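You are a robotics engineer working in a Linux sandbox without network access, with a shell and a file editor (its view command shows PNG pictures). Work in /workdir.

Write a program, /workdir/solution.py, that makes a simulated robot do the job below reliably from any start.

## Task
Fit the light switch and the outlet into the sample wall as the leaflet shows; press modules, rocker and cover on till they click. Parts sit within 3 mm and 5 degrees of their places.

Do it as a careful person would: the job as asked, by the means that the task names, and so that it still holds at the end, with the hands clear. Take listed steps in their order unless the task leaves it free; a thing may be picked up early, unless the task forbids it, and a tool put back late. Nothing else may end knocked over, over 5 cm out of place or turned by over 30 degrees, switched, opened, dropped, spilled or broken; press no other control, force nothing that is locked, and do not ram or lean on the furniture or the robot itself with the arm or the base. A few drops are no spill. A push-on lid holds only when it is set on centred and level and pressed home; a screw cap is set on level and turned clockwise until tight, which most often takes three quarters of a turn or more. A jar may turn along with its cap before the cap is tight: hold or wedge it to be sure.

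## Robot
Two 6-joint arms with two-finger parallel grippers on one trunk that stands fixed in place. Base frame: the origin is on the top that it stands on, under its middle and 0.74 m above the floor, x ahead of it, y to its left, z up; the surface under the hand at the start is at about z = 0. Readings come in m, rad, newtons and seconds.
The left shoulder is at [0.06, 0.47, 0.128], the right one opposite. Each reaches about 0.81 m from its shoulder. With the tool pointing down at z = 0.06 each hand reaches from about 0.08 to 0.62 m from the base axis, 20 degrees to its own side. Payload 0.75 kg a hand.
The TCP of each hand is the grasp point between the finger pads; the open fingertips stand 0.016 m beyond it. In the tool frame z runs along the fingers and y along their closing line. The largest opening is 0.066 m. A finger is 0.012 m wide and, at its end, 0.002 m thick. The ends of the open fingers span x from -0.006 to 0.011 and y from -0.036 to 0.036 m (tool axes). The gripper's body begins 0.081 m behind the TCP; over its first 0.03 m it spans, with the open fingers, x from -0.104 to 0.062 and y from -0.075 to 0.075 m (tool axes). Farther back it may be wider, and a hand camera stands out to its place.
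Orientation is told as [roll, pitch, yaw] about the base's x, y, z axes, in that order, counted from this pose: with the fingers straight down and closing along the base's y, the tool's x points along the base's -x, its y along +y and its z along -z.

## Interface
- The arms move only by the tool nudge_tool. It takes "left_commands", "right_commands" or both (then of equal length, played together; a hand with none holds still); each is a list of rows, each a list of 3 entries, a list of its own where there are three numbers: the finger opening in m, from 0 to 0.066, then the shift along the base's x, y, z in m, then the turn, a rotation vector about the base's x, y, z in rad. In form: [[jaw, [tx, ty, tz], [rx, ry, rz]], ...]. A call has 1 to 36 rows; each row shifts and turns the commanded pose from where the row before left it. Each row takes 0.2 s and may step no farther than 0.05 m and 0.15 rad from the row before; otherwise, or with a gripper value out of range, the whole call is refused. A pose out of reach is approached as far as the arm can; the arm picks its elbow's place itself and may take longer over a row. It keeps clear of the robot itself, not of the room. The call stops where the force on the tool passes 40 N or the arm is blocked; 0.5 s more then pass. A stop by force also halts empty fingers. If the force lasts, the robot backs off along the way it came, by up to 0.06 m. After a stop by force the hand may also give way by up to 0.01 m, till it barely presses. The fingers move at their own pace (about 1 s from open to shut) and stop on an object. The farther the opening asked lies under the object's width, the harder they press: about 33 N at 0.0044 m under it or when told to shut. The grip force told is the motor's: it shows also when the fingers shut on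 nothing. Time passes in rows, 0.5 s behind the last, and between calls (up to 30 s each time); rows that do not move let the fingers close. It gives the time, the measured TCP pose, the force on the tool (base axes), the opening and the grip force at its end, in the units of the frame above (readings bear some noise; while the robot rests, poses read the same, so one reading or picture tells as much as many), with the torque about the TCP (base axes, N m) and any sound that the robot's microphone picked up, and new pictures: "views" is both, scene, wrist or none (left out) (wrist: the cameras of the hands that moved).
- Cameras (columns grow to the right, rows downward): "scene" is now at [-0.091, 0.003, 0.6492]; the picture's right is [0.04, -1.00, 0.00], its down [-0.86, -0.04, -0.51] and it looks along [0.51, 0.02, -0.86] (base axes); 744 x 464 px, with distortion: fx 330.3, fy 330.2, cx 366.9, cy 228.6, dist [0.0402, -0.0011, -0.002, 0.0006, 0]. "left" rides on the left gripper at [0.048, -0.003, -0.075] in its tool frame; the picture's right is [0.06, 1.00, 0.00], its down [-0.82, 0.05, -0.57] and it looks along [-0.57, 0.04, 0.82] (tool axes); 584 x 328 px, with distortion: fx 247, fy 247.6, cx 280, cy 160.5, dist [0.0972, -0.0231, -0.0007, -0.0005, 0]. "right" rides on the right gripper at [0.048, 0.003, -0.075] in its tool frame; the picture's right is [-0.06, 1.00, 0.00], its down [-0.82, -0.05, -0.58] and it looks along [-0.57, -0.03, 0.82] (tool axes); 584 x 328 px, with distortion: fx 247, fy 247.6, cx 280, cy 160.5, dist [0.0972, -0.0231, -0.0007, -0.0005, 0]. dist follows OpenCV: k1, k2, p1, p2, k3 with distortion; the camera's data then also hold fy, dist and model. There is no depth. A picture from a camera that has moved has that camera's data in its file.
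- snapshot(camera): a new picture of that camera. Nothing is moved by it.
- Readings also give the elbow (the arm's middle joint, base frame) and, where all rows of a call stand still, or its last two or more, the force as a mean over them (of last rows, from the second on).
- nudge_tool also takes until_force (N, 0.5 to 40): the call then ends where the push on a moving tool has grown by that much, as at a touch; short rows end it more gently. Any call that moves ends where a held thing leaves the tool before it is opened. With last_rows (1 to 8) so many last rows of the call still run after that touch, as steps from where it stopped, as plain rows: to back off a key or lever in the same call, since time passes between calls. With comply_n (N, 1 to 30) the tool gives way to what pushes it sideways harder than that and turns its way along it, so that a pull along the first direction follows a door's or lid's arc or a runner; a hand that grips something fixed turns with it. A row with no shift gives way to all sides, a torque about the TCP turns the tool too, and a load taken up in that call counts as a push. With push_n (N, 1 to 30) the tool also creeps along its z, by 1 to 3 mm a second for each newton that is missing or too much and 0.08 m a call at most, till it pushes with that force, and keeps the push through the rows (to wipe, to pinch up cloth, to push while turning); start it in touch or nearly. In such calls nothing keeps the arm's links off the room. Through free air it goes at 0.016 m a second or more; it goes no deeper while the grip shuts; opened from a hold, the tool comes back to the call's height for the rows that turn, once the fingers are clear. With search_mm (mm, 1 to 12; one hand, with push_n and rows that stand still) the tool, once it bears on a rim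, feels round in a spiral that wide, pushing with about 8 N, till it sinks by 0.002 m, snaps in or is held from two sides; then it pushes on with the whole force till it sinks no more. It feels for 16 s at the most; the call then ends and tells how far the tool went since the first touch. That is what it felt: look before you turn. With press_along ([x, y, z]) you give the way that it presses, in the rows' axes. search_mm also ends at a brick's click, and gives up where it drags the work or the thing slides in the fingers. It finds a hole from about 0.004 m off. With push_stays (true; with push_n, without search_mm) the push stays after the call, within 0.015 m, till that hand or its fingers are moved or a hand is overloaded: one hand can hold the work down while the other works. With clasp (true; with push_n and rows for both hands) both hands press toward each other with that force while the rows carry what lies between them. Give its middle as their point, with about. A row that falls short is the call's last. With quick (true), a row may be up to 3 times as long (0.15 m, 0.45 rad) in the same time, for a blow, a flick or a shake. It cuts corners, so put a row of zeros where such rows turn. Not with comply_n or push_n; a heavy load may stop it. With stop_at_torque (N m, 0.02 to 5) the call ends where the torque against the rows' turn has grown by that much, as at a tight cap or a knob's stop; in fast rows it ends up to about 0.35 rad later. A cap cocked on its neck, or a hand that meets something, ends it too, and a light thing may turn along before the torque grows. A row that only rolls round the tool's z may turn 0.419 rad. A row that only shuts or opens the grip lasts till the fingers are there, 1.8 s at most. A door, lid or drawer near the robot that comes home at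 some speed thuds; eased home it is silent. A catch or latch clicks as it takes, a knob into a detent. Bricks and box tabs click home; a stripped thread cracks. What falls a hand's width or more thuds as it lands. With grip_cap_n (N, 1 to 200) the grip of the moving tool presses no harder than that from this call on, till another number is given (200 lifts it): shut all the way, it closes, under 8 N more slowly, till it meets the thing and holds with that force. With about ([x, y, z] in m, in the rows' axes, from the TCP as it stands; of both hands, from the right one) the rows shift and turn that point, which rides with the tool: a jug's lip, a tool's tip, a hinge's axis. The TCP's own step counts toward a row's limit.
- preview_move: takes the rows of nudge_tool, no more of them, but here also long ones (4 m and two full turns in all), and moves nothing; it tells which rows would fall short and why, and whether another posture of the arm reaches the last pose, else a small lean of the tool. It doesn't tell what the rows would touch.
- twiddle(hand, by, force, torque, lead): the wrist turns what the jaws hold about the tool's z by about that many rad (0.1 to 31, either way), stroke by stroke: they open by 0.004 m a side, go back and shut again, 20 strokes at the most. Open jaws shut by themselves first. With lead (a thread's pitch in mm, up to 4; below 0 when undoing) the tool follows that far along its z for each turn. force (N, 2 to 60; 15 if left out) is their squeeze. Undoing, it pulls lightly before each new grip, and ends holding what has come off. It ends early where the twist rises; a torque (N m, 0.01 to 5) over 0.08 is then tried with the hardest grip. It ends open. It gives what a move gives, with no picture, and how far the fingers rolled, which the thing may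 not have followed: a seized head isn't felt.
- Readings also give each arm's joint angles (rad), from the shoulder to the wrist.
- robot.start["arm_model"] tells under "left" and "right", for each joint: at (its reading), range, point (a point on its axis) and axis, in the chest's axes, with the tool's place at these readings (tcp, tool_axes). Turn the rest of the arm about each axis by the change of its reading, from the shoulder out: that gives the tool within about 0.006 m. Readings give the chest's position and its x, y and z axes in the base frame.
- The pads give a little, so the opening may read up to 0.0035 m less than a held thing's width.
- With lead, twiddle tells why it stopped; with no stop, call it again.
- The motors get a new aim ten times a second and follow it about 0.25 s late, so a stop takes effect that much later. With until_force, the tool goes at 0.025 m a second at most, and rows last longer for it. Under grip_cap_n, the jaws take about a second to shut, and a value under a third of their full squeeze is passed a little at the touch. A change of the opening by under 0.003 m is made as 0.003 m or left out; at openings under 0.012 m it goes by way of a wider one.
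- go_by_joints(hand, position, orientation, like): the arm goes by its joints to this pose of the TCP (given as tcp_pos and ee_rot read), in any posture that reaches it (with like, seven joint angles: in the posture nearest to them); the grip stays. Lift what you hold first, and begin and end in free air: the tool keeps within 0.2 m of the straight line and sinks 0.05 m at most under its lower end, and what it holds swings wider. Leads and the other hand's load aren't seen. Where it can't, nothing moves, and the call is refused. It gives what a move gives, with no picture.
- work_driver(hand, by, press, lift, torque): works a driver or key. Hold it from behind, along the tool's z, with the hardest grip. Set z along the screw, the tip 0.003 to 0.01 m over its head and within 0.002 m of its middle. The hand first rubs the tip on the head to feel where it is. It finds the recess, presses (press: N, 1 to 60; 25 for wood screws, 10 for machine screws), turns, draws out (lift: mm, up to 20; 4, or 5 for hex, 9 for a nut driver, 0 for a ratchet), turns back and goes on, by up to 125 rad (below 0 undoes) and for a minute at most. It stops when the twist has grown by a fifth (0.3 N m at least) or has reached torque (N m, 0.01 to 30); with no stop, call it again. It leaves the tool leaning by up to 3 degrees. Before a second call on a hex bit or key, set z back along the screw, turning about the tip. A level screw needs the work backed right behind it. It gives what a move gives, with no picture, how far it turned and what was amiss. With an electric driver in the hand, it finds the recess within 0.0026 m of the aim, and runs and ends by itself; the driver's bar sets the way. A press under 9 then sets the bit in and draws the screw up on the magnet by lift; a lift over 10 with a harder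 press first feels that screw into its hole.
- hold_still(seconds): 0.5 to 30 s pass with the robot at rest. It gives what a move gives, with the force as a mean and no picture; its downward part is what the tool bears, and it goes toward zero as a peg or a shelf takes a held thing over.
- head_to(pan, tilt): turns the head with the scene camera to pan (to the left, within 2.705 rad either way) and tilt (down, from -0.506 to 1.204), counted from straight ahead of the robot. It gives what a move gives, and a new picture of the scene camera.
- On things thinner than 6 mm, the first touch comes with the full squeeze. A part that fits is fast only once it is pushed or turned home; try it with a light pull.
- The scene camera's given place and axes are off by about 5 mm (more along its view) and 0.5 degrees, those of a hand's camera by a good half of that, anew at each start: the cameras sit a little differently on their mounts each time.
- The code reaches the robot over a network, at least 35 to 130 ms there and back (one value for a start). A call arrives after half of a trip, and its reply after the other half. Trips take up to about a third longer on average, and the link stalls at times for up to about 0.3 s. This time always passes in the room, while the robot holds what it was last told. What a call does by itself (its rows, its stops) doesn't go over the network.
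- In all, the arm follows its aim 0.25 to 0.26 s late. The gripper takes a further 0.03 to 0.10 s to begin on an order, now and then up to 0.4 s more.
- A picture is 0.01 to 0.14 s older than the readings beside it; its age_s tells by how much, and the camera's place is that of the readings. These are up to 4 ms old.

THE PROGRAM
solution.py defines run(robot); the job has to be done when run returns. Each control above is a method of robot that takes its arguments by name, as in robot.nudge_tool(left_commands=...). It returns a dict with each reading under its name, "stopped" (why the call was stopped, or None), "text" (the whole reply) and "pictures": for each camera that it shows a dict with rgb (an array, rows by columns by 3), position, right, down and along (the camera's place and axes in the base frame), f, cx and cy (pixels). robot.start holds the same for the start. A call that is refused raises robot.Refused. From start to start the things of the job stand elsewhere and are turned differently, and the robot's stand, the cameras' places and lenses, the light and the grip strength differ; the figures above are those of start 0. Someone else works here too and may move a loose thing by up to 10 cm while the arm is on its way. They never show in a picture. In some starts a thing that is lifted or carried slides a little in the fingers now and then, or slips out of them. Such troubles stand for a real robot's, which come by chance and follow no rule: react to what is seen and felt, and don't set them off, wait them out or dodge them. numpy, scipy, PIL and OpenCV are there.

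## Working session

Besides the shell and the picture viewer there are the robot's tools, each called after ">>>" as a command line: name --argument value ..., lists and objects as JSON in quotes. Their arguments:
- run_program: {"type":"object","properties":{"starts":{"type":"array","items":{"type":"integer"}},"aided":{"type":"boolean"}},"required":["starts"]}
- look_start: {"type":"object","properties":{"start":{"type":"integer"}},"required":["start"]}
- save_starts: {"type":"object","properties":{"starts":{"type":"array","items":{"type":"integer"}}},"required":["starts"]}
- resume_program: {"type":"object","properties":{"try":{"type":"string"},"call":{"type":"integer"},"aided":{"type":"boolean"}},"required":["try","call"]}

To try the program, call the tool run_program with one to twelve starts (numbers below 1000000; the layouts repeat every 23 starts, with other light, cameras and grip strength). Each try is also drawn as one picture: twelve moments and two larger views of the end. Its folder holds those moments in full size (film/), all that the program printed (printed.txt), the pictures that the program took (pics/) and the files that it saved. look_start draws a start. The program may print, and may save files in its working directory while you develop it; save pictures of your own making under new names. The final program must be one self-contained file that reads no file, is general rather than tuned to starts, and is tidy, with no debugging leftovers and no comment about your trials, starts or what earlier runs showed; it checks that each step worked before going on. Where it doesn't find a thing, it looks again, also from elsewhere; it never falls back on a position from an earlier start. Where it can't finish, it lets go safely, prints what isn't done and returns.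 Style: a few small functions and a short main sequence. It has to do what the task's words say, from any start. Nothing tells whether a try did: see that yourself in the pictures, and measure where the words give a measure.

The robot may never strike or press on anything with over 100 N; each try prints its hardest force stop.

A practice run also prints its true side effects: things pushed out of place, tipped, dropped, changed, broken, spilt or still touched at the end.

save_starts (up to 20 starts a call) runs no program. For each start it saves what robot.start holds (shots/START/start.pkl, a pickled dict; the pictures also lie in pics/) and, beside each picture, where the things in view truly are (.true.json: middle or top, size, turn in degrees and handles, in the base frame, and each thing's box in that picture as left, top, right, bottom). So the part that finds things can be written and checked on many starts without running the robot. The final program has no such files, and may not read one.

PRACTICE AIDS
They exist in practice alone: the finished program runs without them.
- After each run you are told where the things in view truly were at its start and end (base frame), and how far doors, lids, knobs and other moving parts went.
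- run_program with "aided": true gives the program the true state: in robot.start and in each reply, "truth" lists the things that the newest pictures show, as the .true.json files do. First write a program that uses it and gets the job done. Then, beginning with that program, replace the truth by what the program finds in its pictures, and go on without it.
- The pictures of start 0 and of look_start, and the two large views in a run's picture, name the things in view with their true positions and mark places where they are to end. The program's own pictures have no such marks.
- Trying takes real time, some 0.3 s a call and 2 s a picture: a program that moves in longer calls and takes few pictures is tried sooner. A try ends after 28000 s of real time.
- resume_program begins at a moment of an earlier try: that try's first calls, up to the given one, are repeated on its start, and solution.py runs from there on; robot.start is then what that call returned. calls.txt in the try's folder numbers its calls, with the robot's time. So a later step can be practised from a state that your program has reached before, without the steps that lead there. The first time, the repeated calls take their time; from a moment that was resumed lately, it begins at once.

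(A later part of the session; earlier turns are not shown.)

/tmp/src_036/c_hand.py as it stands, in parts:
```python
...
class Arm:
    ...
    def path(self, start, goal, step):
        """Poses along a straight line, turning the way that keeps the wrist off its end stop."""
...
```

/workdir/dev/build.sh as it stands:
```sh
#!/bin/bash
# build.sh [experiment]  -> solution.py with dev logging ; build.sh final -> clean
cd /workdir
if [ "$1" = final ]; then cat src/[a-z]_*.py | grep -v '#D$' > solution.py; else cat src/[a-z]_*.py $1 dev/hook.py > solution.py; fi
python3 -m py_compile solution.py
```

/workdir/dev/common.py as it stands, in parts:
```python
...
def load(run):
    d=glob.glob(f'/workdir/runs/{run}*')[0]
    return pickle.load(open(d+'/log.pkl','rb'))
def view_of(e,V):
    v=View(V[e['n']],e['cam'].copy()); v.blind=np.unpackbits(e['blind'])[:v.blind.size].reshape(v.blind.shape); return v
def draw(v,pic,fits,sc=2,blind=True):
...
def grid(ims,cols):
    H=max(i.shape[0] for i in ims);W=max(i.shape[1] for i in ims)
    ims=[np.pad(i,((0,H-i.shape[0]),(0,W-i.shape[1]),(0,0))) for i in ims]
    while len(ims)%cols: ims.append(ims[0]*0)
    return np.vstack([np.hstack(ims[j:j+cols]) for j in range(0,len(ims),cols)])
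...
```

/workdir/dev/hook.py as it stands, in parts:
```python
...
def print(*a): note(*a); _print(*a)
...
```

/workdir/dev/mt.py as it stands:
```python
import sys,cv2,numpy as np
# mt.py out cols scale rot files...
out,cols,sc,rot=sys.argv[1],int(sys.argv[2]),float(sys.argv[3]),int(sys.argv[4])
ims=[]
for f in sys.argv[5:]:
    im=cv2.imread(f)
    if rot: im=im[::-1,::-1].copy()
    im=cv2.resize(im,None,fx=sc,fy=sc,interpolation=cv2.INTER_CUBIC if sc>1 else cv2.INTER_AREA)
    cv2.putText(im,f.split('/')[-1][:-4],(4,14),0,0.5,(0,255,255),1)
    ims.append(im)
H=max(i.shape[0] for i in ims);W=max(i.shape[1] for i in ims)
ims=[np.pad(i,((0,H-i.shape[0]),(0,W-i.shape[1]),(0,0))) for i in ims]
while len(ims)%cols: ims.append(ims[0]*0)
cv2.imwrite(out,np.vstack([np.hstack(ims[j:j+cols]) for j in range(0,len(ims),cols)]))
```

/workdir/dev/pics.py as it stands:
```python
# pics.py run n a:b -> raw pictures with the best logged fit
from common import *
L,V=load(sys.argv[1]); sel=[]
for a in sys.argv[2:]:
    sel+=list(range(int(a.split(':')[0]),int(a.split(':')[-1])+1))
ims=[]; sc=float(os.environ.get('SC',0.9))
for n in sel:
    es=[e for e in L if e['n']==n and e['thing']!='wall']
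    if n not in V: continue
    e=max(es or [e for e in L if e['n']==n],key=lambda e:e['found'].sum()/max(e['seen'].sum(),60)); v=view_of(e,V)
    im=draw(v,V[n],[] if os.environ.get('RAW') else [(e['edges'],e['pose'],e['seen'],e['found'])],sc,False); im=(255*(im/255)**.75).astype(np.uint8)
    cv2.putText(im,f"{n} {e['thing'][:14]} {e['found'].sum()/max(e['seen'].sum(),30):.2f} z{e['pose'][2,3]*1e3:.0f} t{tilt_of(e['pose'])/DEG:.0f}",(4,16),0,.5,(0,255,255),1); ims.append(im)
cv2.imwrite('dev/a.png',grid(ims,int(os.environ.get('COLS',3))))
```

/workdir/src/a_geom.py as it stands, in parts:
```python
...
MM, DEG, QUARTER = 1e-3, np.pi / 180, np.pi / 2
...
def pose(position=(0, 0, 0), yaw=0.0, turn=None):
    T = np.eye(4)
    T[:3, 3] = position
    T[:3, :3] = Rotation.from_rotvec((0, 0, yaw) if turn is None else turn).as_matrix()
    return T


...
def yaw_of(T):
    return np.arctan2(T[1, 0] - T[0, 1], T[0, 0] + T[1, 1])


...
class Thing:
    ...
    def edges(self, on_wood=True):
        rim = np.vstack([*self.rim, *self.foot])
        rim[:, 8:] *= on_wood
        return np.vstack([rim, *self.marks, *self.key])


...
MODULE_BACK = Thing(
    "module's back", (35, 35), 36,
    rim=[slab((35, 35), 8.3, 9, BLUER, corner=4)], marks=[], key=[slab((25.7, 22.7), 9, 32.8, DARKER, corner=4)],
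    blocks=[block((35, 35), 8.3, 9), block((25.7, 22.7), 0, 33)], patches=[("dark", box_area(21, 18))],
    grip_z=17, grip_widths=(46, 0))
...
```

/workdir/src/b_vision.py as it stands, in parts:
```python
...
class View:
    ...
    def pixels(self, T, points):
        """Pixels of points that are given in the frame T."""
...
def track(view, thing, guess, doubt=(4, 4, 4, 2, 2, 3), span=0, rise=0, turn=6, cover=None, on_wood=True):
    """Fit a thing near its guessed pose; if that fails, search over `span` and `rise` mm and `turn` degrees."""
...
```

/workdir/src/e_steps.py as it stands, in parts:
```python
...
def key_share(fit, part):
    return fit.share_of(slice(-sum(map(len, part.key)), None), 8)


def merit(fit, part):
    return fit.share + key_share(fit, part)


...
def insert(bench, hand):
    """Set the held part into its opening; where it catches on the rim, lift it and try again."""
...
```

```bash
cd /workdir && for s in 38 10 14; do echo == $s; grep "touch\|dragged\|TUCKED\|Trouble\|RESULT" runs/041_start$s/notes.txt | cut -c1-120 ; done
```

```text
== 38
[13] Trouble: stopped in row 4 (left hand): the held thing left the tool; the commanded pose is now the measured one
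[22] TUCKED cover -1 -12 26
[24]   touch 0 8 [ 0.6  -0.26 -4.51 -0.3   0.    0.21]
[24]   dragged 0.02 [24.1   0.34  9.29 -0.35  0.01  0.32] [2.9, -7.2, -2.4]
[25] Trouble: the cover is not where it was seen
[30] RESULT cover True 286.0
[34] TUCKED cover -1 -8 23
[36]   touch 0 4 [ 0.25  0.06 -6.42  0.1   0.13  0.09]
[36]   dragged 0.03 [36.06 -2.17 11.78 -1.26  0.02  0.49] [3.4, -7.0, -2.1]
[40] RESULT cover True 414.3
[44] TUCKED cover 1 -4 22
[54]   touch 0 3 [ 0.66  0.36 -7.09  0.04  0.21 -0.28]
[54]   dragged 0.03 [-35.06   3.64  -1.66   0.46   0.68   0.11] [-7.9, 6.0, 0.5]
[55]   touch 6 1 [-0.7  -0.56 -5.99  0.01 -0.1  -0.12]
[55]   dragged 0.03 [-28.2    5.67  10.04   0.43  -0.83   0.54] [-11.2, 6.6, 4.5]
[56]   touch 0 19 [-0.05 -0.84 -6.77 -0.18 -0.19  0.07]
[56]   dragged 0.02 [-25.46  -2.75  11.21   0.02  -1.06  -0.83] [-8.8, 5.5, 1.2]
[60] Trouble: stopped in row 19 (left hand): the held thing left the tool; the commanded pose is now the measured one
[71] RESULT cover True 767.2
[75] TUCKED cover -1 0 24
[77]   touch 12 -4 [ 2.18 -0.18 -5.75 -0.19 -0.15 -0.24]
[77]   dragged 0.04 [38.95  0.08  8.63 -1.69  1.97 -0.42] [3.3, -1.8, 2.6]
[78]   touch 0 18 [-0.52 -0.95 -6.75 -0.67  0.12 -0.32]
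[78]   dragged 0.02 [26.92 -1.12 12.6  -1.2  -0.33  0.56] [5.6, -6.5, 1.1]
[82] RESULT cover True 915.1
== 10
[9] TUCKED cover -1 -12 20
[11]   touch 0 12 [-0.08  1.28 -5.56  0.28 -0.1   0.07]
[11]   dragged 0.02 [23.32  1.84 12.24  1.66  1.56  0.41] [5.4, 8.8, 1.6]
[15] RESULT cover True 22.7
[19] TUCKED cover -1 -8 27
[21]   touch 0 2 [-0.3   0.76 -4.64  0.42 -0.01 -0.19]
[21]   dragged 0.03 [23.18  2.9  12.41  0.98  0.47  0.85] [6.9, 8.7, 5.3]
[25] RESULT cover True 22.7
[29] TUCKED cover -1 -4 28
[31]   touch 0 1 [ 0.09  0.69 -4.6   0.25  0.05  0.04]
[31]   dragged 0.03 [35.49  0.86 -1.3   0.13  0.05  0.04] [4.2, 7.5, -2.3]
[32]   touch 6 -1 [ 0.22  0.04 -6.23  0.14  0.09 -0.24]
[32]   dragged 0.03 [26.25  1.83 11.43  0.81  0.41  0.92] [4.8, 6.6, 0.7]
[36] RESULT cover True 22.7
[40] TUCKED cover -1 0 25
[42]   touch 22 -6 [ 4.3   0.29 -6.64  0.39 -0.12 -0.13]
[42]   dragged 0.04 [43.21 -0.03  3.21  0.9   1.77  0.25] [1.0, 0.8, 1.5]
[43]   touch 33 -9 [ 5.45 -0.45 -8.22 -0.28  0.29 -0.33]
[43]   dragged 0.04 [34.08  1.39 -1.38  0.28  1.89  0.3 ] [1.9, -0.4, 2.1]
[44] Trouble: the cover is not where it was seen
[46]   touch 44 -16 [ 7.44 -2.44 -8.95 -0.2   0.97 -0.38]
[46]   dragged 0.06 [16.2   4.75 -3.55  0.1   1.35  1.48] [1.4, 6.1, 15.7]
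[47] Trouble: the cover is not where it was seen
[50] Trouble: the cover lies too far under the wall
[50] RESULT cover False 22.7
== 14
[9] TUCKED cover -1 -12 22
[11]   touch 0 9 [ 0.01 -0.06 -4.46  0.31 -0.16 -0.1 ]
[11]   dragged 0.02 [13.47  3.23 12.92  1.35 -0.09  1.33] [7.4, 8.3, 3.9]
[15] RESULT cover True 23.0
[19] TUCKED cover -1 -8 23
[21]   touch 0 7 [ 0.43 -0.49 -5.09  0.23 -0.06 -0.1 ]
[21]   dragged 0.02 [14.18  2.73 12.78  1.5   0.03  0.94] [7.0, 7.1, 4.1]
[25] RESULT cover True 23.0
[29] TUCKED cover -1 -4 25
[31]   touch 0 2 [ 0.97  0.55 -6.85  0.02 -0.08 -0.33]
[31]   dragged 0.03 [35.05  0.03  0.84  0.42 -0.01 -0.61] [3.7, 10.9, -1.7]
[32]   touch 0 4 [-0.47  1.13 -6.55  0.08 -0.18  0.18]
[32]   dragged 0.03 [28.73  3.66 10.51  0.65  0.18  0.08] [4.6, 9.5, 2.4]
[36] RESULT cover True 23.0
[40] TUCKED cover -1 0 24
[42]   touch 6 -1 [ 0.83  0.39 -5.75  0.42 -0.27  0.29]
[42]   dragged 0.03 [18.37  5.08 11.78  0.71  0.32  1.49] [7.9, 7.4, 4.0]
[46] RESULT cover True 23.0
```

```bash
cd /workdir && cat dev/exp13.py && cp -r src /tmp/src_041 && dev/build.sh dev/exp13.py
```

```text
_rng=np.random.default_rng(); _CUR=[None,None]
_TN={'double frame':FRAME,'switch module':SWITCH,'outlet module':OUTLET,'switch rocker':ROCKER,'outlet cover':COVER}
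_read=Hand.read
def _rd(self,reply):
    _read(self,reply)
    for t in reply.get('truth') or []:
        if _TN.get(t['name']) is _CUR[0] and _CUR[0] and not self.part:
            s=(t['centre'],t['yaw'],t['tilt'])
            if _CUR[1] is None or norm(np.subtract(s[0],_CUR[1][0]))>0.004 or abs(s[2]-_CUR[1][2])>3: _CUR[1]=s; note('   TRUTH',_CUR[0].name,s)
Hand.read=_rd
def drop(bench,part):
    set_right(bench,part)
    if part in bench.fitted: return
    hand=fetch(bench,part)
    goal=levelled(nearest_turn(hand,bench.seat(part)),CARRY)
    hand.carry(levelled(hand.cargo,CARRY)); hand.error=hand.wall_error
    cmds=hand.plan([goal@inv(hand.held)])
    rows=hand.rows([hand.angles+hand.lead,*cmds]); p=hand.cargo[:3,3].copy()
    want=_rng.uniform(-0.005,0.035 if part is FRAME else 0.018)
    a=hand.cargo.copy()
    way=hand.path(a,goal,0.002)
    T=next((T for T in way if gap(T[:3,3],bench.wall,WALL.half)<want),goal)
    hand.carry(T); hand.settle(T,2*MM,4*MM)
    note('DROP',part.name,round(want*1e3))
    let_go(bench,hand)
def run(robot):
    bench=Bench(robot); prepare(bench)
    for part in PARTS:
        _CUR[0]=part; _CUR[1]=None
        persist(bench,drop,part)
        ok=persist(bench,fit_part,part); note('RESULT',part.name,ok,_CUR[1],bench.hands[0].reply['clock'])
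        if not ok: break
    persist(bench,withdraw)
TRIES=6
```

>>> run_program --starts '[21,9,11,12]' --aided true

```text
start 21: the program ran to its end; ended at 986 s after 200 calls; force stops 0; side effects: none; picture: runs/042_start21/film.png
truly, at the start (base frame, m): double frame middle [0.255, 0.307, 0.005], turned 110.0 degrees; switch module middle [0.394, 0.191, 0.018], turned -29.0 degrees; outlet module middle [0.305, -0.235, 0.018], turned -155.0 degrees; switch rocker middle [0.316, -0.36, 0.005], turned 81.0 degrees; outlet cover middle [0.385, -0.443, 0.01], turned -27.0 degrees; switch and outlet leaflet middle [0.508, -0.125, 0.133], turned -96.0 degrees; new cartridge middle [0.25, -0.64, 0.032], turned -90.0 degrees
truly, at the end (base frame, m): double frame middle [0.255, 0.307, 0.005], turned 110.0 degrees; switch module middle [0.406, 0.135, 0.018], turned 121.0 degrees; outlet module middle [0.305, -0.235, 0.018], turned -155.0 degrees; switch rocker middle [0.316, -0.36, 0.005], turned 81.0 degrees; outlet cover middle [0.385, -0.443, 0.01], turned -27.0 degrees; new cartridge middle [0.25, -0.64, 0.032], turned -90.0 degrees; switch and outlet leaflet middle [0.508, -0.125, 0.133], turned -96.0 degrees
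Trouble: stopped in row 3 (left hand): the held thing left the tool; the commanded pose is now the measured one
Trouble: the module's back is not where it was seen
Trouble: the module's back is not where it was seen
Trouble: the switch module is not in sight
Trouble: the switch module is not in sight
Trouble: the module's back is not where it was seen
Trouble: the switch module is not in sight

start 9: the program ran to its end; ended at 2404 s after 775 calls; force stops 1, the hardest at 46 N; side effects: none; picture: runs/042_start9/film.png
truly, at the start (base frame, m): double frame middle [0.079, 0.207, 0.005], turned 60.0 degrees; switch module middle [0.221, 0.261, 0.018], turned 60.0 degrees; outlet module middle [0.066, -0.263, 0.018], turned -5.0 degrees; switch rocker middle [0.305, -0.031, 0.005], turned 125.0 degrees; outlet cover middle [0.3, -0.256, 0.01], turned -106.0 degrees; switch and outlet leaflet middle [0.47, -0.07, 0.133], turned -87.0 degrees
truly, at the end (base frame, m): double frame middle [0.2, -0.05, 0.059], turned 90.0 degrees; switch module middle [0.2, -0.014, 0.044], turned -89.0 degrees; outlet module middle [0.2, -0.085, 0.044], turned -90.0 degrees; switch rocker middle [0.307, -0.011, 0.005], turned 126.0 degrees; outlet cover middle [0.3, -0.256, 0.01], turned -106.0 degrees; new cartridge middle [0.15, -0.64, 0.032], turned -90.0 degrees; switch and outlet leaflet middle [0.477, -0.068, 0.133], turned -87.0 degrees
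Trouble: the module's back is not where it was seen
Trouble: the module's back is not where it was seen
Trouble: the module's back is not where it was seen
Trouble: stopped in row 1 (left hand): the held thing left the tool; the commanded pose is now the measured one
Trouble: stopped in row 5 (left hand): the held thing left the tool; the commanded pose is now the measured one
Trouble: stopped in row 2 (right hand): the force on the tool passed its limit at 46 N (the readings are from after the stop); the commanded pose is now the measured one
Trouble: the rocker is not where it was seen
Trouble: the rocker is not where it was seen
Trouble: the rocker is not in sight
Trouble: the rocker is not where it was seen
Trouble: the rocker is not where it was seen
Trouble: the rocker is not in sight

start 11: the program ran to its end; ended at 751 s after 459 calls; force stops 0; side effects: none; picture: runs/042_start11/film.png
truly, at the start (base frame, m): double frame middle [0.127, 0.25, 0.005], turned 90.0 degrees; switch module middle [0.282, 0.218, 0.018], turned -115.0 degrees; outlet module middle [0.313, -0.296, 0.018], turned 165.0 degrees; switch rocker middle [0.107, -0.313, 0.005], turned -91.0 degrees; outlet cover middle [0.171, -0.229, 0.01], turned 119.0 degrees; switch and outlet leaflet middle [0.471, -0.033, 0.133], turned -91.0 degrees
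truly, at the end (base frame, m): double frame middle [0.2, -0.05, 0.059], turned 90.0 degrees; outlet module middle [0.2, -0.085, 0.044], turned -91.0 degrees; switch rocker middle [0.2, -0.014, 0.062], turned 90.0 degrees; outlet cover middle [0.2, -0.085, 0.057], turned -90.0 degrees; new cartridge middle [0.15, -0.64, 0.032], turned -90.0 degrees; switch and outlet leaflet middle [0.471, -0.033, 0.133], turned -91.0 degrees

start 12: the program ran to its end; ended at 1299 s after 516 calls; force stops 0; side effects: none; picture: runs/042_start12/film.png
truly, at the start (base frame, m): double frame middle [0.136, 0.255, 0.005], turned -115.0 degrees; switch module middle [0.326, 0.247, 0.018], turned 98.0 degrees; outlet module middle [0.023, -0.143, 0.018], turned -108.0 degrees; switch rocker middle [0.201, -0.383, 0.005], turned -66.0 degrees; outlet cover middle [0.238, -0.191, 0.01], turned 67.0 degrees; switch and outlet leaflet middle [0.519, 0.121, 0.133], turned -92.0 degrees; new cartridge middle [0.2, -0.59, 0.032], turned -90.0 degrees
truly, at the end (base frame, m): double frame middle [0.25, 0.0, 0.059], turned -90.0 degrees; outlet module middle [0.25, -0.035, 0.044], turned -91.0 degrees; switch rocker middle [0.25, 0.036, 0.062], turned -90.0 degrees; outlet cover middle [0.25, -0.035, 0.057], turned -91.0 degrees; new cartridge middle [0.2, -0.59, 0.032], turned -90.0 degrees; switch and outlet leaflet middle [0.519, 0.121, 0.133], turned -92.0 degrees
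Trouble: the outlet module is not where it was seen
Trouble: the module's back is not where it was seen
Trouble: the frame is not where it was seen
```

```bash
cd /workdir && grep -n "" runs/042_start9/notes.txt | sed -n '/RESULT frame/,$p' | grep -v "  wall\|  tour\|settle\|lower" | cut -d: -f2- | cut -c1-170 | head -50; echo; grep -v "  wall\|  tour\|settle\|lower" runs/042_start21/notes.txt | cut -c1-170 | sed -n '12,60p'
```

```text
[167] RESULT frame True ([0.2, -0.05, 0.059], 90.0, 0) 1522.6
[167] fetch rocker right [0.53 0.51] 1469.6
[167]    TRUTH rocker ([0.305, -0.031, 0.005], 125.0, 0)
[168]   see rocker [(0.75, 0.0), (1.0, 1.0)] [ 1.03  2.34  1.55  0.31  0.09 88.98]
[168]   touch 0 31 [-0.39  1.04 -7.23  0.05 -0.16  0.04]
[168]   dragged 0.04 [-43.66  -2.65  -4.37  -0.76  -0.06  -0.59] [-9.9, -9.8, 0.9]
[169]   see rocker [(1.0, 1.0), (0.76, 0.0)] [-25.27  -0.04   0.54   0.95  -0.19   0.3 ]
[169]   touch 0 32 [-0.11  1.44 -6.54  0.14 -0.44  0.1 ]
[169]   dragged 0.04 [-43.64  -1.12  -3.32  -0.14  -0.4   -0.21] [-8.2, -10.6, -1.2]
[170]   see rocker [(1.0, 1.0), (0.76, 0.0)] [-25.25  -0.25   0.24   0.04  -0.04  -0.01]
[170]   touch 0 33 [ 0.25  0.69 -6.34  0.09 -0.1  -0.1 ]
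[170]   dragged 0.04 [-43.82  -0.97  -2.39  -0.85  -0.22  -0.05] [-9.2, -10.4, -0.5]
[171]   see rocker [(1.0, 1.0), (0.77, 0.03)] [-26.48  -1.42   0.03   0.25   0.04  -0.02]
[171]   grasp cost 6.6
[172]   see rocker [(0.94, 1.0)] [-1.01  0.04 -0.5  -0.9   0.52 -0.49]
[173]   see rocker [(0.98, 1.0)] [-0.47 -0.72  0.22 -0.15 -0.17 -0.27]
[173]   !! right None stopped in row 2 (right hand): the force on the tool passed its limit at 46 N (the readings are from after the stop); the commanded pose is now the 
[173] Trouble: stopped in row 2 (right hand): the force on the tool passed its limit at 46 N (the readings are from after the stop); the commanded pose is now the measure
[173] fetch rocker right [0.53 0.51] 1670.8
[174]   see rocker [(1.0, 1.0), (0.76, 0.0)] [ 2.03  1.42 -0.2  -0.14  0.05  0.73]
[174]   touch 0 33 [-1.34  0.21 -7.78 -0.06  0.02  0.15]
[174]    TRUTH rocker ([0.308, -0.028, 0.005], 125.0, 0)
[174]   dragged 0.04 [-43.75  -0.45  -3.64  -1.06  -0.33   0.1 ] [-11.1, -10.6, 0.1]
[175]   see rocker [(1.0, 1.0), (0.77, 0.03)] [-25.     1.99   0.12   0.75  -0.27   0.23]
[175]   touch 0 34 [-1.5   0.06 -8.15 -0.3   0.2   0.02]
[175]   dragged 0.03 [-34.4   -0.97  -1.07  -0.73  -0.49   0.25] [-8.4, -10.2, 0.9]
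[176]   see rocker [(1.0, 1.0), (0.69, 0.0)] [-21.64  -1.92  -1.4   -0.1    0.    -0.09]
[176]   touch 0 33 [ 0.17  0.43 -8.   -0.17 -0.4   0.14]
[176]    TRUTH rocker ([0.334, -0.024, 0.005], 125.0, 0)
[176]   dragged 0.03 [-27.14  -3.83  -0.16   0.08   0.38  -1.42] [-9.4, -10.1, 6.4]
[177]   see rocker [(1.0, 1.0), (0.75, 0.0)] [10.39  0.34  0.17 -0.3  -0.41 -0.16]
[178]   see rocker [(1.0, 1.0)] [ 2.05  2.3   0.57 -0.14  0.59 -0.56]
[179]   see rocker [(1.0, 1.0)] [ 0.08 -0.07 -0.8  -0.19  0.11  0.04]
[179]   width 0.0542 0.055 [-0.84  1.28  0.59  0.23  0.06  0.13]
[179]   way out [ 0. -0.  0.]
[180]   held 1.0 [-0.44 -0.07  0.2  -0.21  0.09 -0.12] [-0.48 -0.07 -4.11]
[180] DROP rocker 16
[180]    TRUTH rocker ([0.307, -0.011, 0.005], 126.0, 180)
[181]   hunt []
[182]   hunt []
[183]   hunt []
[184]   hunt []
[185] spot rocker 0.99 0.73 [310.  -12.5]
[185] spot cover 1.46 0.89 [ 297.5 -257.5]
[185] fetch rocker right [0.55 0.51] 1812.6
[186]   see rocker [(0.76, 0.0), (0.76, 0.0)] [-2.32  3.26  2.12 -0.36  0.16 -0.42]
[186] Trouble: the rocker is not where it was seen
[187]   hunt []
[188]   hunt []
[189]   hunt []

[8]   see switch module [(0.95, 0.93)] [ 0.1   0.32  0.05  0.01 -0.25  0.01]
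[8]   width 0.0452 0.046 [-0.51  1.34  0.29 -0.02  0.37  0.1 ]
[8]   way out [0. 0. 0.]
[9]   held 0.96 [ 3.19 -0.07 -0.04 -0.04  0.37 -0.17] [  1.94  -0.07 -28.15]
[9] DROP switch module 5
[9]   !! left None stopped in row 3 (left hand): the held thing left the tool; the commanded pose is now the measured one 64.8
[9] Trouble: stopped in row 3 (left hand): the held thing left the tool; the commanded pose is now the measured one
[9] DROPPED switch module [334.69  77.13  85.97]
[9]    TRUTH switch module ([0.36, 0.126, 0.018], -144.0, 0)
[10]   hunt []
[11]   hunt []
[12]   hunt []
[13]   hunt []
[14] spot switch module 0.9 0.94 [352.5 127.5]
[14] spot outlet module 1.47 0.92 [ 295. -230.]
[14] spot frame 1.38 0.92 [247.5 310. ]
[14] spot rocker 1.49 0.57 [ 305.  -352.5]
[14] spot cover 1.46 0.91 [ 375. -440.]
[14] fetch switch module left [0.49 0.57] 94.9
[15]   see switch module [(0.97, 0.95), (0.49, 0.02)] [-0.53  0.13  0.48 -0.43 -0.29 -0.21]
[16]   see switch module [(0.94, 0.94)] [ 0.02 -0.27 -0.43  0.43  0.24 -0.03]
[17]   see switch module [(0.95, 0.94)] [ 0.26 -0.02  0.46  0.01 -0.1   0.03]
[17]   width 0.0452 0.046 [ 0.21  0.34  0.22  0.19 -0.01  0.08]
[17]   way out [0.02 4.   0.  ]
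[18]   held 0.97 [ 0.    0.17  0.01  0.02 -0.09 -0.07] [  0.42   0.17 -28.17]
[18] DROP switch module 16
[18]    TRUTH switch module ([0.406, 0.135, 0.018], 121.0, 180)
[19]   hunt []
[20]   hunt []
[21]   hunt []
[22]   hunt []
[23] spot outlet module 1.47 0.91 [ 295. -230.]
[23] spot frame 1.38 0.93 [247.5 310. ]
[23] spot rocker 1.49 0.57 [ 305.  -352.5]
[23] spot cover 1.45 0.92 [ 375. -440.]
[23]   stranger 0.9 [400.  122.5   0. ]
[24]   hunt []
[25]   hunt []
[26]   hunt []
[27]   hunt [(1.55, "module's back", array([395.53, 131.99,  13.58]), 23)]
[27]   grasp cost 14.0
[28]   see module's back [(0.58, 0.29), (0.71, 0.51)] [  0.78   7.53  -4.94 -25.28  -5.34  90.31]
[29]   see module's back [(0.45, 0.58)] [ 6.6  -0.26  0.82  1.85  2.84  1.3 ]
[29] Trouble: the module's back is not where it was seen
[30]   hunt []
[31]   hunt []
[32]   hunt []
[33]   hunt []
[34] spot outlet module 1.48 0.91 [ 295. -230.]
```

```bash
cd /workdir && grep "^\[168\]\|^\[169\]\|^\[173\]\|^\[176\]" runs/042_start9/notes.txt | cut -c1-150; grep -h "dragged" runs/03[456]_*/notes.txt | cut -c1-120
```

```text
[168]   see rocker [(0.75, 0.0), (1.0, 1.0)] [ 1.03  2.34  1.55  0.31  0.09 88.98]
[168]     settle 3 [-0.39  1.04  0.77  0.05 -0.16  0.04]
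[168]   touch 0 31 [-0.39  1.04 -7.23  0.05 -0.16  0.04]
[168]     lower [-0.74  0.17 -7.6  -0.25  0.01  0.02] [-3.3, -5.4, -1.2] 13
[168]     lower [-1.36 -0.37 -7.48 -0.39  0.1   0.  ] [0.7, 1.2, 0.9] 16
[168]     lower [-0.86  0.29 -7.8  -0.14  0.08  0.02] [-2.8, -3.4, 1.7] 21
[168]     lower [-0.41 -0.14 -7.01 -0.25 -0.11  0.02] [-4.4, -6.6, 1.0] 23
[168]     lower [ 1.11  0.21 -5.25 -0.05 -0.56  0.05] [-3.4, -4.3, 2.1] 24
[168]     lower [ 0.71 -0.19 -3.35 -0.05 -0.56  0.05] [-4.0, -5.1, 0.8] 23
[168]     lower [ 0.64 -0.23 -0.47  0.16 -0.68 -0.05] [-4.9, -6.4, 1.3] 20
[168]     lower [-0.65 -0.68 -0.23 -0.05 -0.36 -0.13] [-2.6, -4.2, 2.2] 24
[168]     lower [-1.42 -1.33 -0.01 -0.24 -0.11 -0.15] [1.1, 1.9, 6.0] 29
[168]   dragged 0.04 [-43.66  -2.65  -4.37  -0.76  -0.06  -0.59] [-9.9, -9.8, 0.9]
[169]   see rocker [(1.0, 1.0), (0.76, 0.0)] [-25.27  -0.04   0.54   0.95  -0.19   0.3 ]
[169]     settle 4 [-0.11  1.44  1.46  0.14 -0.44  0.1 ]
[169]   touch 0 32 [-0.11  1.44 -6.54  0.14 -0.44  0.1 ]
[169]     lower [-0.78 -0.5  -6.89 -0.44 -0.23 -0.18] [-4.1, -7.6, -2.3] 12
[169]     lower [-0.97 -0.95 -7.08 -0.6  -0.27 -0.13] [-1.6, -3.2, 0.6] 17
[169]     lower [-0.45 -0.48 -7.1  -0.37 -0.34 -0.17] [-5.2, -8.2, 0.3] 20
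[169]     lower [-0.87 -1.34 -6.98 -0.6  -0.27 -0.19] [-1.6, -3.2, 0.7] 24
[169]     lower [-0.97 -1.56 -6.08 -0.58 -0.16  0.33] [-1.5, -2.4, 1.1] 26
[169]     lower [ 0.43 -0.66 -3.93 -0.21 -0.57  0.2 ] [-1.5, -2.4, 1.6] 26
[169]     lower [ 0.12 -0.31 -2.74 -0.05 -0.53  0.09] [-0.6, -1.1, 2.0] 27
[169]     lower [-0.01 -0.63 -1.93 -0.14 -0.48 -0.03] [0.2, 1.3, 2.8] 30
[169]     lower [ 0.9   0.53  0.41  0.44 -0.87 -0.09] [-4.7, -7.3, 4.2] 27
[169]     lower [ 0.91  0.56  0.4   0.54 -0.93 -0.14] [-5.8, -8.6, 5.4] 29
[169]     lower [ 0.11  0.27  0.62  0.57 -0.55 -0.15] [-3.5, -4.8, 8.3] 33
[169]   dragged 0.04 [-43.64  -1.12  -3.32  -0.14  -0.4   -0.21] [-8.2, -10.6, -1.2]
[173]   see rocker [(0.98, 1.0)] [-0.47 -0.72  0.22 -0.15 -0.17 -0.27]
[173]   !! right None stopped in row 2 (right hand): the force on the tool passed its limit at 46 N (the readings are from after the stop); the comman
[173] Trouble: stopped in row 2 (right hand): the force on the tool passed its limit at 46 N (the readings are from after the stop); the commanded pos
[173] fetch rocker right [0.53 0.51] 1670.8
[176]   see rocker [(1.0, 1.0), (0.69, 0.0)] [-21.64  -1.92  -1.4   -0.1    0.    -0.09]
[176]     settle 1 [ 0.17  0.43 -0.   -0.17 -0.4   0.14]
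[176]   touch 0 33 [ 0.17  0.43 -8.   -0.17 -0.4   0.14]
[176]     lower [ 1.38  0.29 -5.12  0.   -0.49 -0.13] [-1.4, -0.8, 1.5] 7
[176]     lower [ 0.08 -0.52 -2.19 -0.06 -0.18 -0.38] [2.0, 1.8, 1.7] 5
[176]     lower [-0.23 -0.63 -0.88 -0.09 -0.1  -0.27] [2.0, 2.8, 2.9] 9
[176]     lower [-0.38 -0.18 -0.48  0.09  0.12 -0.15] [-1.0, -3.9, 5.5] 13
[176]     lower [-0.29 -0.2  -0.5   0.38  0.16 -0.19] [-3.8, -9.1, 6.2] 14
[176]    TRUTH rocker ([0.334, -0.024, 0.005], 125.0, 0)
[176]   dragged 0.03 [-27.14  -3.83  -0.16   0.08   0.38  -1.42] [-9.4, -10.1, 6.4]
[25]   dragged 0.03 [-17.51  11.27   0.34  -2.27  -0.39   1.33] [-11.9, 11.5, 11.4]
[25]   dragged 0.04 [-25.21  -9.6    0.17   1.63   0.08  -1.56] [-8.9, -7.4, 9.3]
[35]   dragged 0.02 [ -5.9  -18.85   0.82   1.96  -0.05  -0.16] [-6.2, -17.0, 35.7]
[35]   dragged 0.03 [-16.5    8.88   0.23  -1.4    0.28   0.88] [-10.6, 11.7, 9.0]
[28]   dragged 0.03 [-17.09  11.19   0.22  -1.76  -0.58   1.14] [-10.9, 11.9, 10.4]
```

```bash
cd /workdir && cat dev/show.py | head -30; COLS=3 python3 dev/pics.py 042 9 186:192
```

```text
# show.py run [view numbers | a:b] -> dev/a.png
from common import *
L,V=load(sys.argv[1]); ns=sorted({e['n'] for e in L})
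if len(sys.argv)==2:
    for n in ns: print(n,[(e['thing'][:6],round(float(e['found'].sum()/max(e['seen'].sum(),30)),2)) for e in L if e['n']==n])
    sys.exit()
sel=[]
for a in sys.argv[2:]:
    if ':' in a: lo,hi=map(int,a.split(':')); sel+=[n for n in ns if lo<=n<=hi]
    else: sel.append(int(a))
ims=[]
for n in sel:
    es=[e for e in L if e['n']==n]; last={}
    for e in es:
        if e['thing'] not in last or e['found'].sum()>=last[e['thing']]['found'].sum()*0.9: last[e['thing']]=e
    v=view_of(es[-1],V); fits=[(e['edges'],v.pose@inv(e['cam'])@e['pose'],e['seen'],e['found']) for e in last.values()]
    sc=float(os.environ.get('SC',1.5))
    im=draw(v,V[n],[] if os.environ.get('RAW') else fits,sc,blind=not os.environ.get('RAW')); cv2.putText(im,str(n),(4,16),0,.6,(0,255,255),1); ims.append(im)
cv2.imwrite('dev/a.png',grid(ims,int(os.environ.get('COLS',2))))
```

```bash
cd /workdir && sed -n 1,12p dev/pics.py; COLS=3 SC=1 python3 dev/pics.py 042 9 183:188 2>&1 | tail -2; cp dev/a.png /tmp/a9.png; COLS=3 SC=1 python3 dev/pics.py 042 21 24:29 2>&1 | tail -2; python3 dev/mt.py dev/a.png 1 1 0 /tmp/a9.png dev/a.png
```

```text
# pics.py run n a:b -> raw pictures with the best logged fit
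from common import *
L,V=load(sys.argv[1]); sel=[]
for a in sys.argv[2:]:
    sel+=list(range(int(a.split(':')[0]),int(a.split(':')[-1])+1))
ims=[]; sc=float(os.environ.get('SC',0.9))
for n in sel:
    es=[e for e in L if e['n']==n and e['thing']!='wall']
    if n not in V: continue
    e=max(es or [e for e in L if e['n']==n],key=lambda e:e['found'].sum()/max(e['seen'].sum(),60)); v=view_of(e,V)
    im=draw(v,V[n],[] if os.environ.get('RAW') else [(e['edges'],e['pose'],e['seen'],e['found'])],sc,False); im=(255*(im/255)**.75).astype(np.uint8)
    cv2.putText(im,f"{n} {e['thing'][:14]} {e['found'].sum()/max(e['seen'].sum(),30):.2f} z{e['pose'][2,3]*1e3:.0f} t{tilt_of(e['pose'])/DEG:.0f}",(4,16),0,.5,(0,255,255),1); ims.append(im)
```

```bash
cd /workdir && COLS=3 SC=0.9 python3 dev/pics.py 042_start9 186:194 2>&1 | tail -2; cp dev/a.png /tmp/a9.png; COLS=3 SC=0.9 python3 dev/pics.py 042_start21 24:29 2>&1 | tail -2; python3 dev/mt.py dev/b.png 1 1 0 /tmp/a9.png dev/a.png; grep "^\[19[0-9]\]" runs/042_start9/notes.txt | grep -v "  wall" | cut -c1-140 | head -24
```

```text
[190]   hunt []
[191] spot rocker 1.0 0.73 [310.  -12.5]
[191] spot cover 1.46 0.92 [ 297.5 -257.5]
[191]   stranger 0.56 [332.5 -12.5   0. ]
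[191]   tour 0 130 53 [0.   0.83 0.83]
[191]   tour 45 167 100 [0.   0.64 0.64]
[191]   tour 90 -156 92 [0.   0.18 0.14]
[191]   tour 135 -118 31 [0.   0.03 0.  ]
[192]   hunt []
[192]   tour 180 -74 0 [0. 0. 0.]
[193]   hunt []
[193]   tour -45 88 0 [0.   0.64 0.64]
[193]   tour -90 37 0 [0.   0.11 0.11]
[193]   tour -135 -21 0 [0. 0. 0.]
[194]   hunt []
[195] spot rocker 1.0 0.73 [310.  -12.5]
[195] spot cover 1.46 0.89 [ 297.5 -257.5]
[195] fetch rocker right [0.55 0.51] 1937.5
[196]   see rocker [(0.75, 0.0), (0.75, 0.0)] [-2.36  2.93  1.64 -0.3   0.3  -0.06]
[196] Trouble: the rocker is not where it was seen
[197]   hunt []
[198]   hunt []
[199]   hunt []
```

View /workdir/dev/b.png

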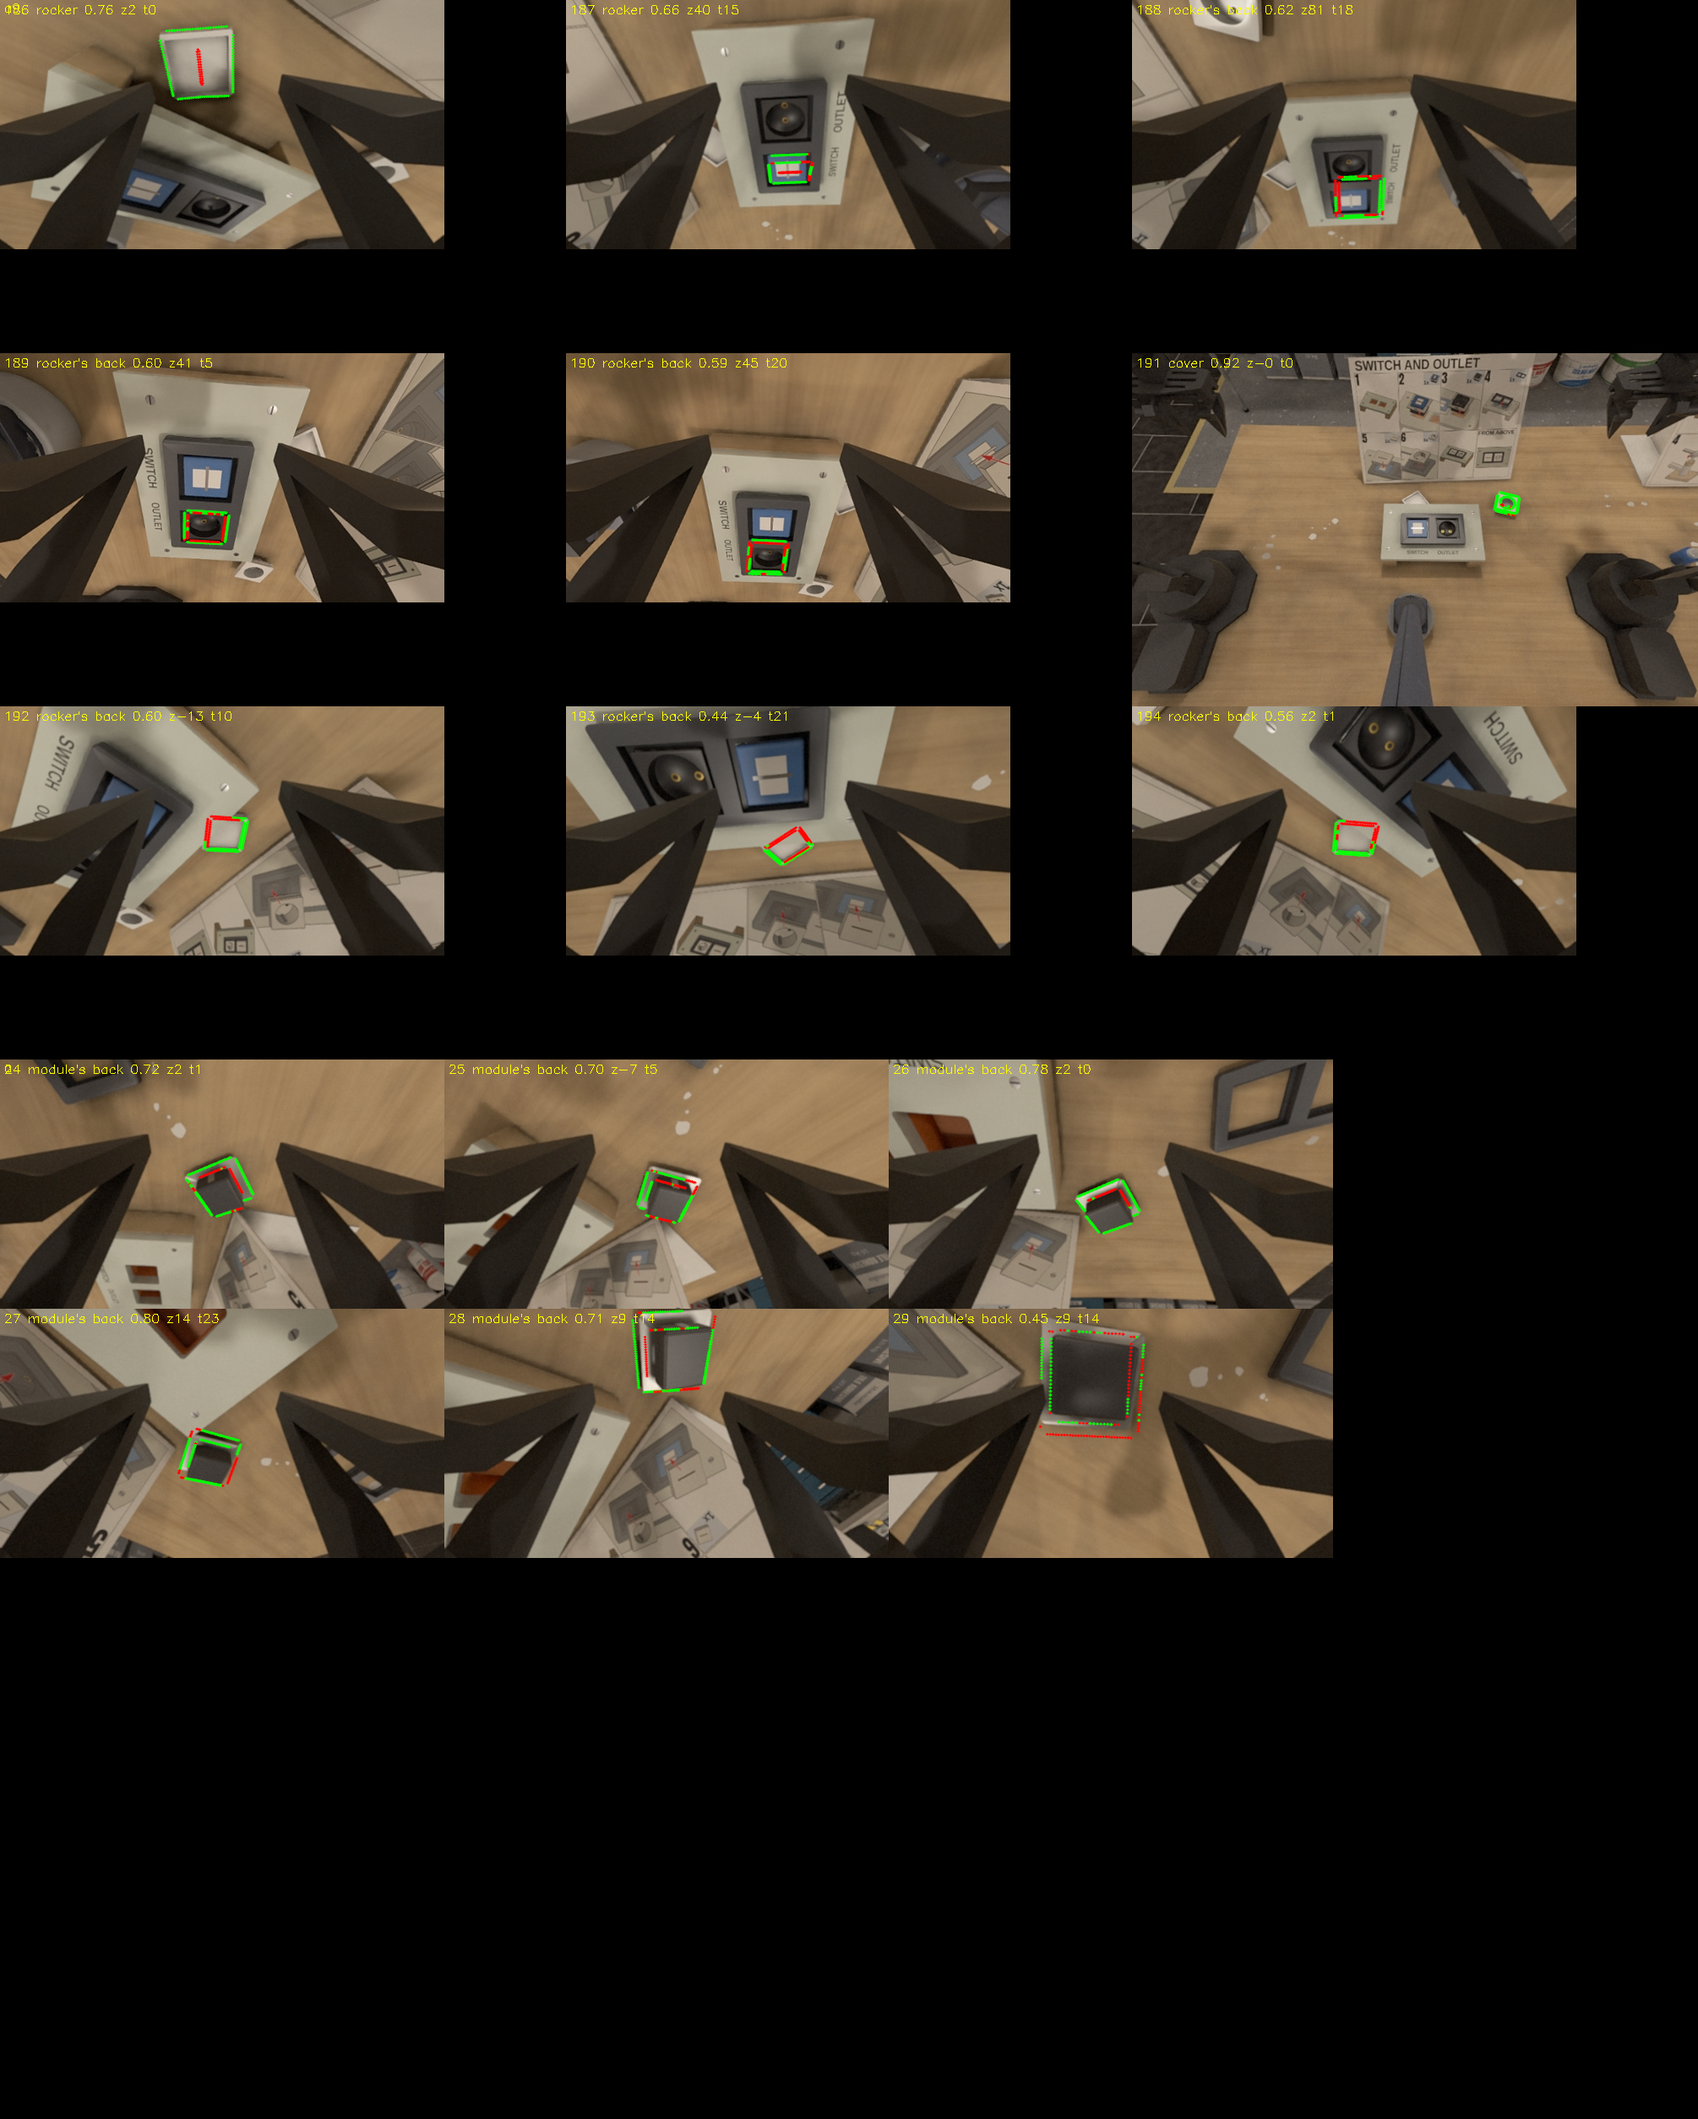

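```bash
cd /workdir/dev && cat common.py | head -40; cat > /tmp/t2.py <<'E'
import sys; sys.path.insert(0,'/workdir/dev')
from common import *
L,V=load('042_start21'); ims=[]
for n in (24,25,26,27,28,29):
    es=[e for e in L if e['n']==n and e['thing']!='wall']
    v=view_of(es[-1],V)
    best=None
    for dx,dy in ((0,0),):
        for q in (0,QUARTER):
            f=track(v,MODULE_BACK,pose((0.402,0.133,0),121*DEG+q),(6,6,5,1.5,1.5,5),span=26)
            print(n,round(f.share,2),round(key_share(f,MODULE_BACK),2),(f.pose[:3,3]*1e3).round(),round(yaw_of(f.pose)/DEG))
            if best is None or merit(f,MODULE_BACK)>merit(best,MODULE_BACK): best=f
    f=best; c=v.pixels(f.pose,np.array([[0,0,0.02]]))[0]; s=4
    for fits in ([],[(MODULE_BACK.edges(),f.pose,f.seen,f.found)]):
        im=draw(v,V[n],fits,s,False); im=cv2.copyMakeBorder(im,300,300,300,300,0); x,y=(c*s+300).astype(int); ims.append((255*(im[y-220:y+220,x-220:x+220]/255)**.6).astype(np.uint8))
cv2.imwrite('/workdir/dev/a.png',grid(ims[:2]+ims[4:8]+ims[10:],4))
E
cd /workdir && python3 /tmp/t2.py
```

```text
import sys,pickle,glob,types,os,json
import numpy as np, cv2
_src=''.join(open(f).read() for f in sorted(glob.glob('/workdir/src/[a-z]_*.py')))
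exec(compile(_src,'sol','exec'))
np.set_printoptions(linewidth=200,suppress=True,precision=2)
U=np.repeat([1/MM,1/DEG],3)
NAMES={t.name:t for t in (WALL,*PARTS)}
def load(run):
    d=glob.glob(f'/workdir/runs/{run}*')[0]
    return pickle.load(open(d+'/log.pkl','rb'))
def view_of(e,V):
    v=View(V[e['n']],e['cam'].copy()); v.blind=np.unpackbits(e['blind'])[:v.blind.size].reshape(v.blind.shape); return v
def draw(v,pic,fits,sc=2,blind=True):
    im=cv2.resize(pic['rgb'].astype(np.uint8)[...,::-1],None,fx=sc,fy=sc,interpolation=cv2.INTER_CUBIC)
    if blind:
        c,_=cv2.findContours(cv2.resize(v.blind,None,fx=sc,fy=sc,interpolation=cv2.INTER_NEAREST),cv2.RETR_LIST,cv2.CHAIN_APPROX_SIMPLE); cv2.drawContours(im,c,-1,(255,128,0),1)
    for edges,T,seen,found in fits:
        uv=(v.pixels(T,edges[:,:3])+.5)*sc-.5
        for i,u in enumerate(uv):
            if i<len(seen) and seen[i]: cv2.circle(im,tuple(np.round(u*4).astype(int)),4,(0,255,0) if found[i] else (0,0,255),-1,cv2.LINE_AA,2)
    return im
def grid(ims,cols):
    H=max(i.shape[0] for i in ims);W=max(i.shape[1] for i in ims)
    ims=[np.pad(i,((0,H-i.shape[0]),(0,W-i.shape[1]),(0,0))) for i in ims]
    while len(ims)%cols: ims.append(ims[0]*0)
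    return np.vstack([np.hstack(ims[j:j+cols]) for j in range(0,len(ims),cols)])
def rectify(v,T,z,half=45,res=0.1):
    g=np.arange(-half,half,res)*MM; X,Y=np.meshgrid(g,-g)
    return v.colours(v.pixels(T,np.stack([X,Y,X*0+z*MM],-1))).clip(0,255).astype(np.uint8)[...,::-1]
def bundle(model,d,views,Ts,blocks=(),rounds=3):
    from scipy.optimize import least_squares
    keys=list(d)
    for it in range(rounds):
        E=model(d); fits=[fit_edges(v,E,T,(10,10,10,5,5,5),blocks) for v,T in zip(views,Ts)]; Ts=[f.pose for f in fits]; M=[]
        for v,f in zip(views,fits):
            q,n,ok=match_edges(v,f.pose,E[f.seen],4 if it==0 else 2.5); M.append((np.flatnonzero(f.seen)[ok],q[ok],n[ok]))
        mv=lambda T,x:T@pose(x[:3]*1e-3,turn=x[3:6]*1e-2)
        def res(x):
            E=model(dict(zip(keys,x)))
            return np.concatenate([((v.pixels(mv(T,x[len(keys)+6*k:]),E[i,:3])-q)*n).sum(1) for k,(v,T,(i,q,n)) in enumerate(zip(views,Ts,M))]+[(x[:len(keys)]-list(d.values()))*0.05])
24 0.73 0.44 [398. 136.   2.] 121
24 0.58 0.36 [399. 132.  -7.] -149
25 0.65 0.37 [398. 136.  -1.] 120
25 0.63 0.27 [397. 138.   2.] -149
26 0.78 0.56 [399. 138.   2.] 120
26 0.65 0.32 [398. 137.   3.] -150
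27 0.8 0.68 [401. 138.   1.] 120
27 0.52 0.24 [400. 138.  -0.] -149
28 0.73 0.51 [400. 140.   1.] 121
28 0.56 0.6 [405. 136.  -6.] -149
29 0.98 0.97 [398. 135.   3.] 120
29 0.83 0.62 [399. 135.   3.] -150
```

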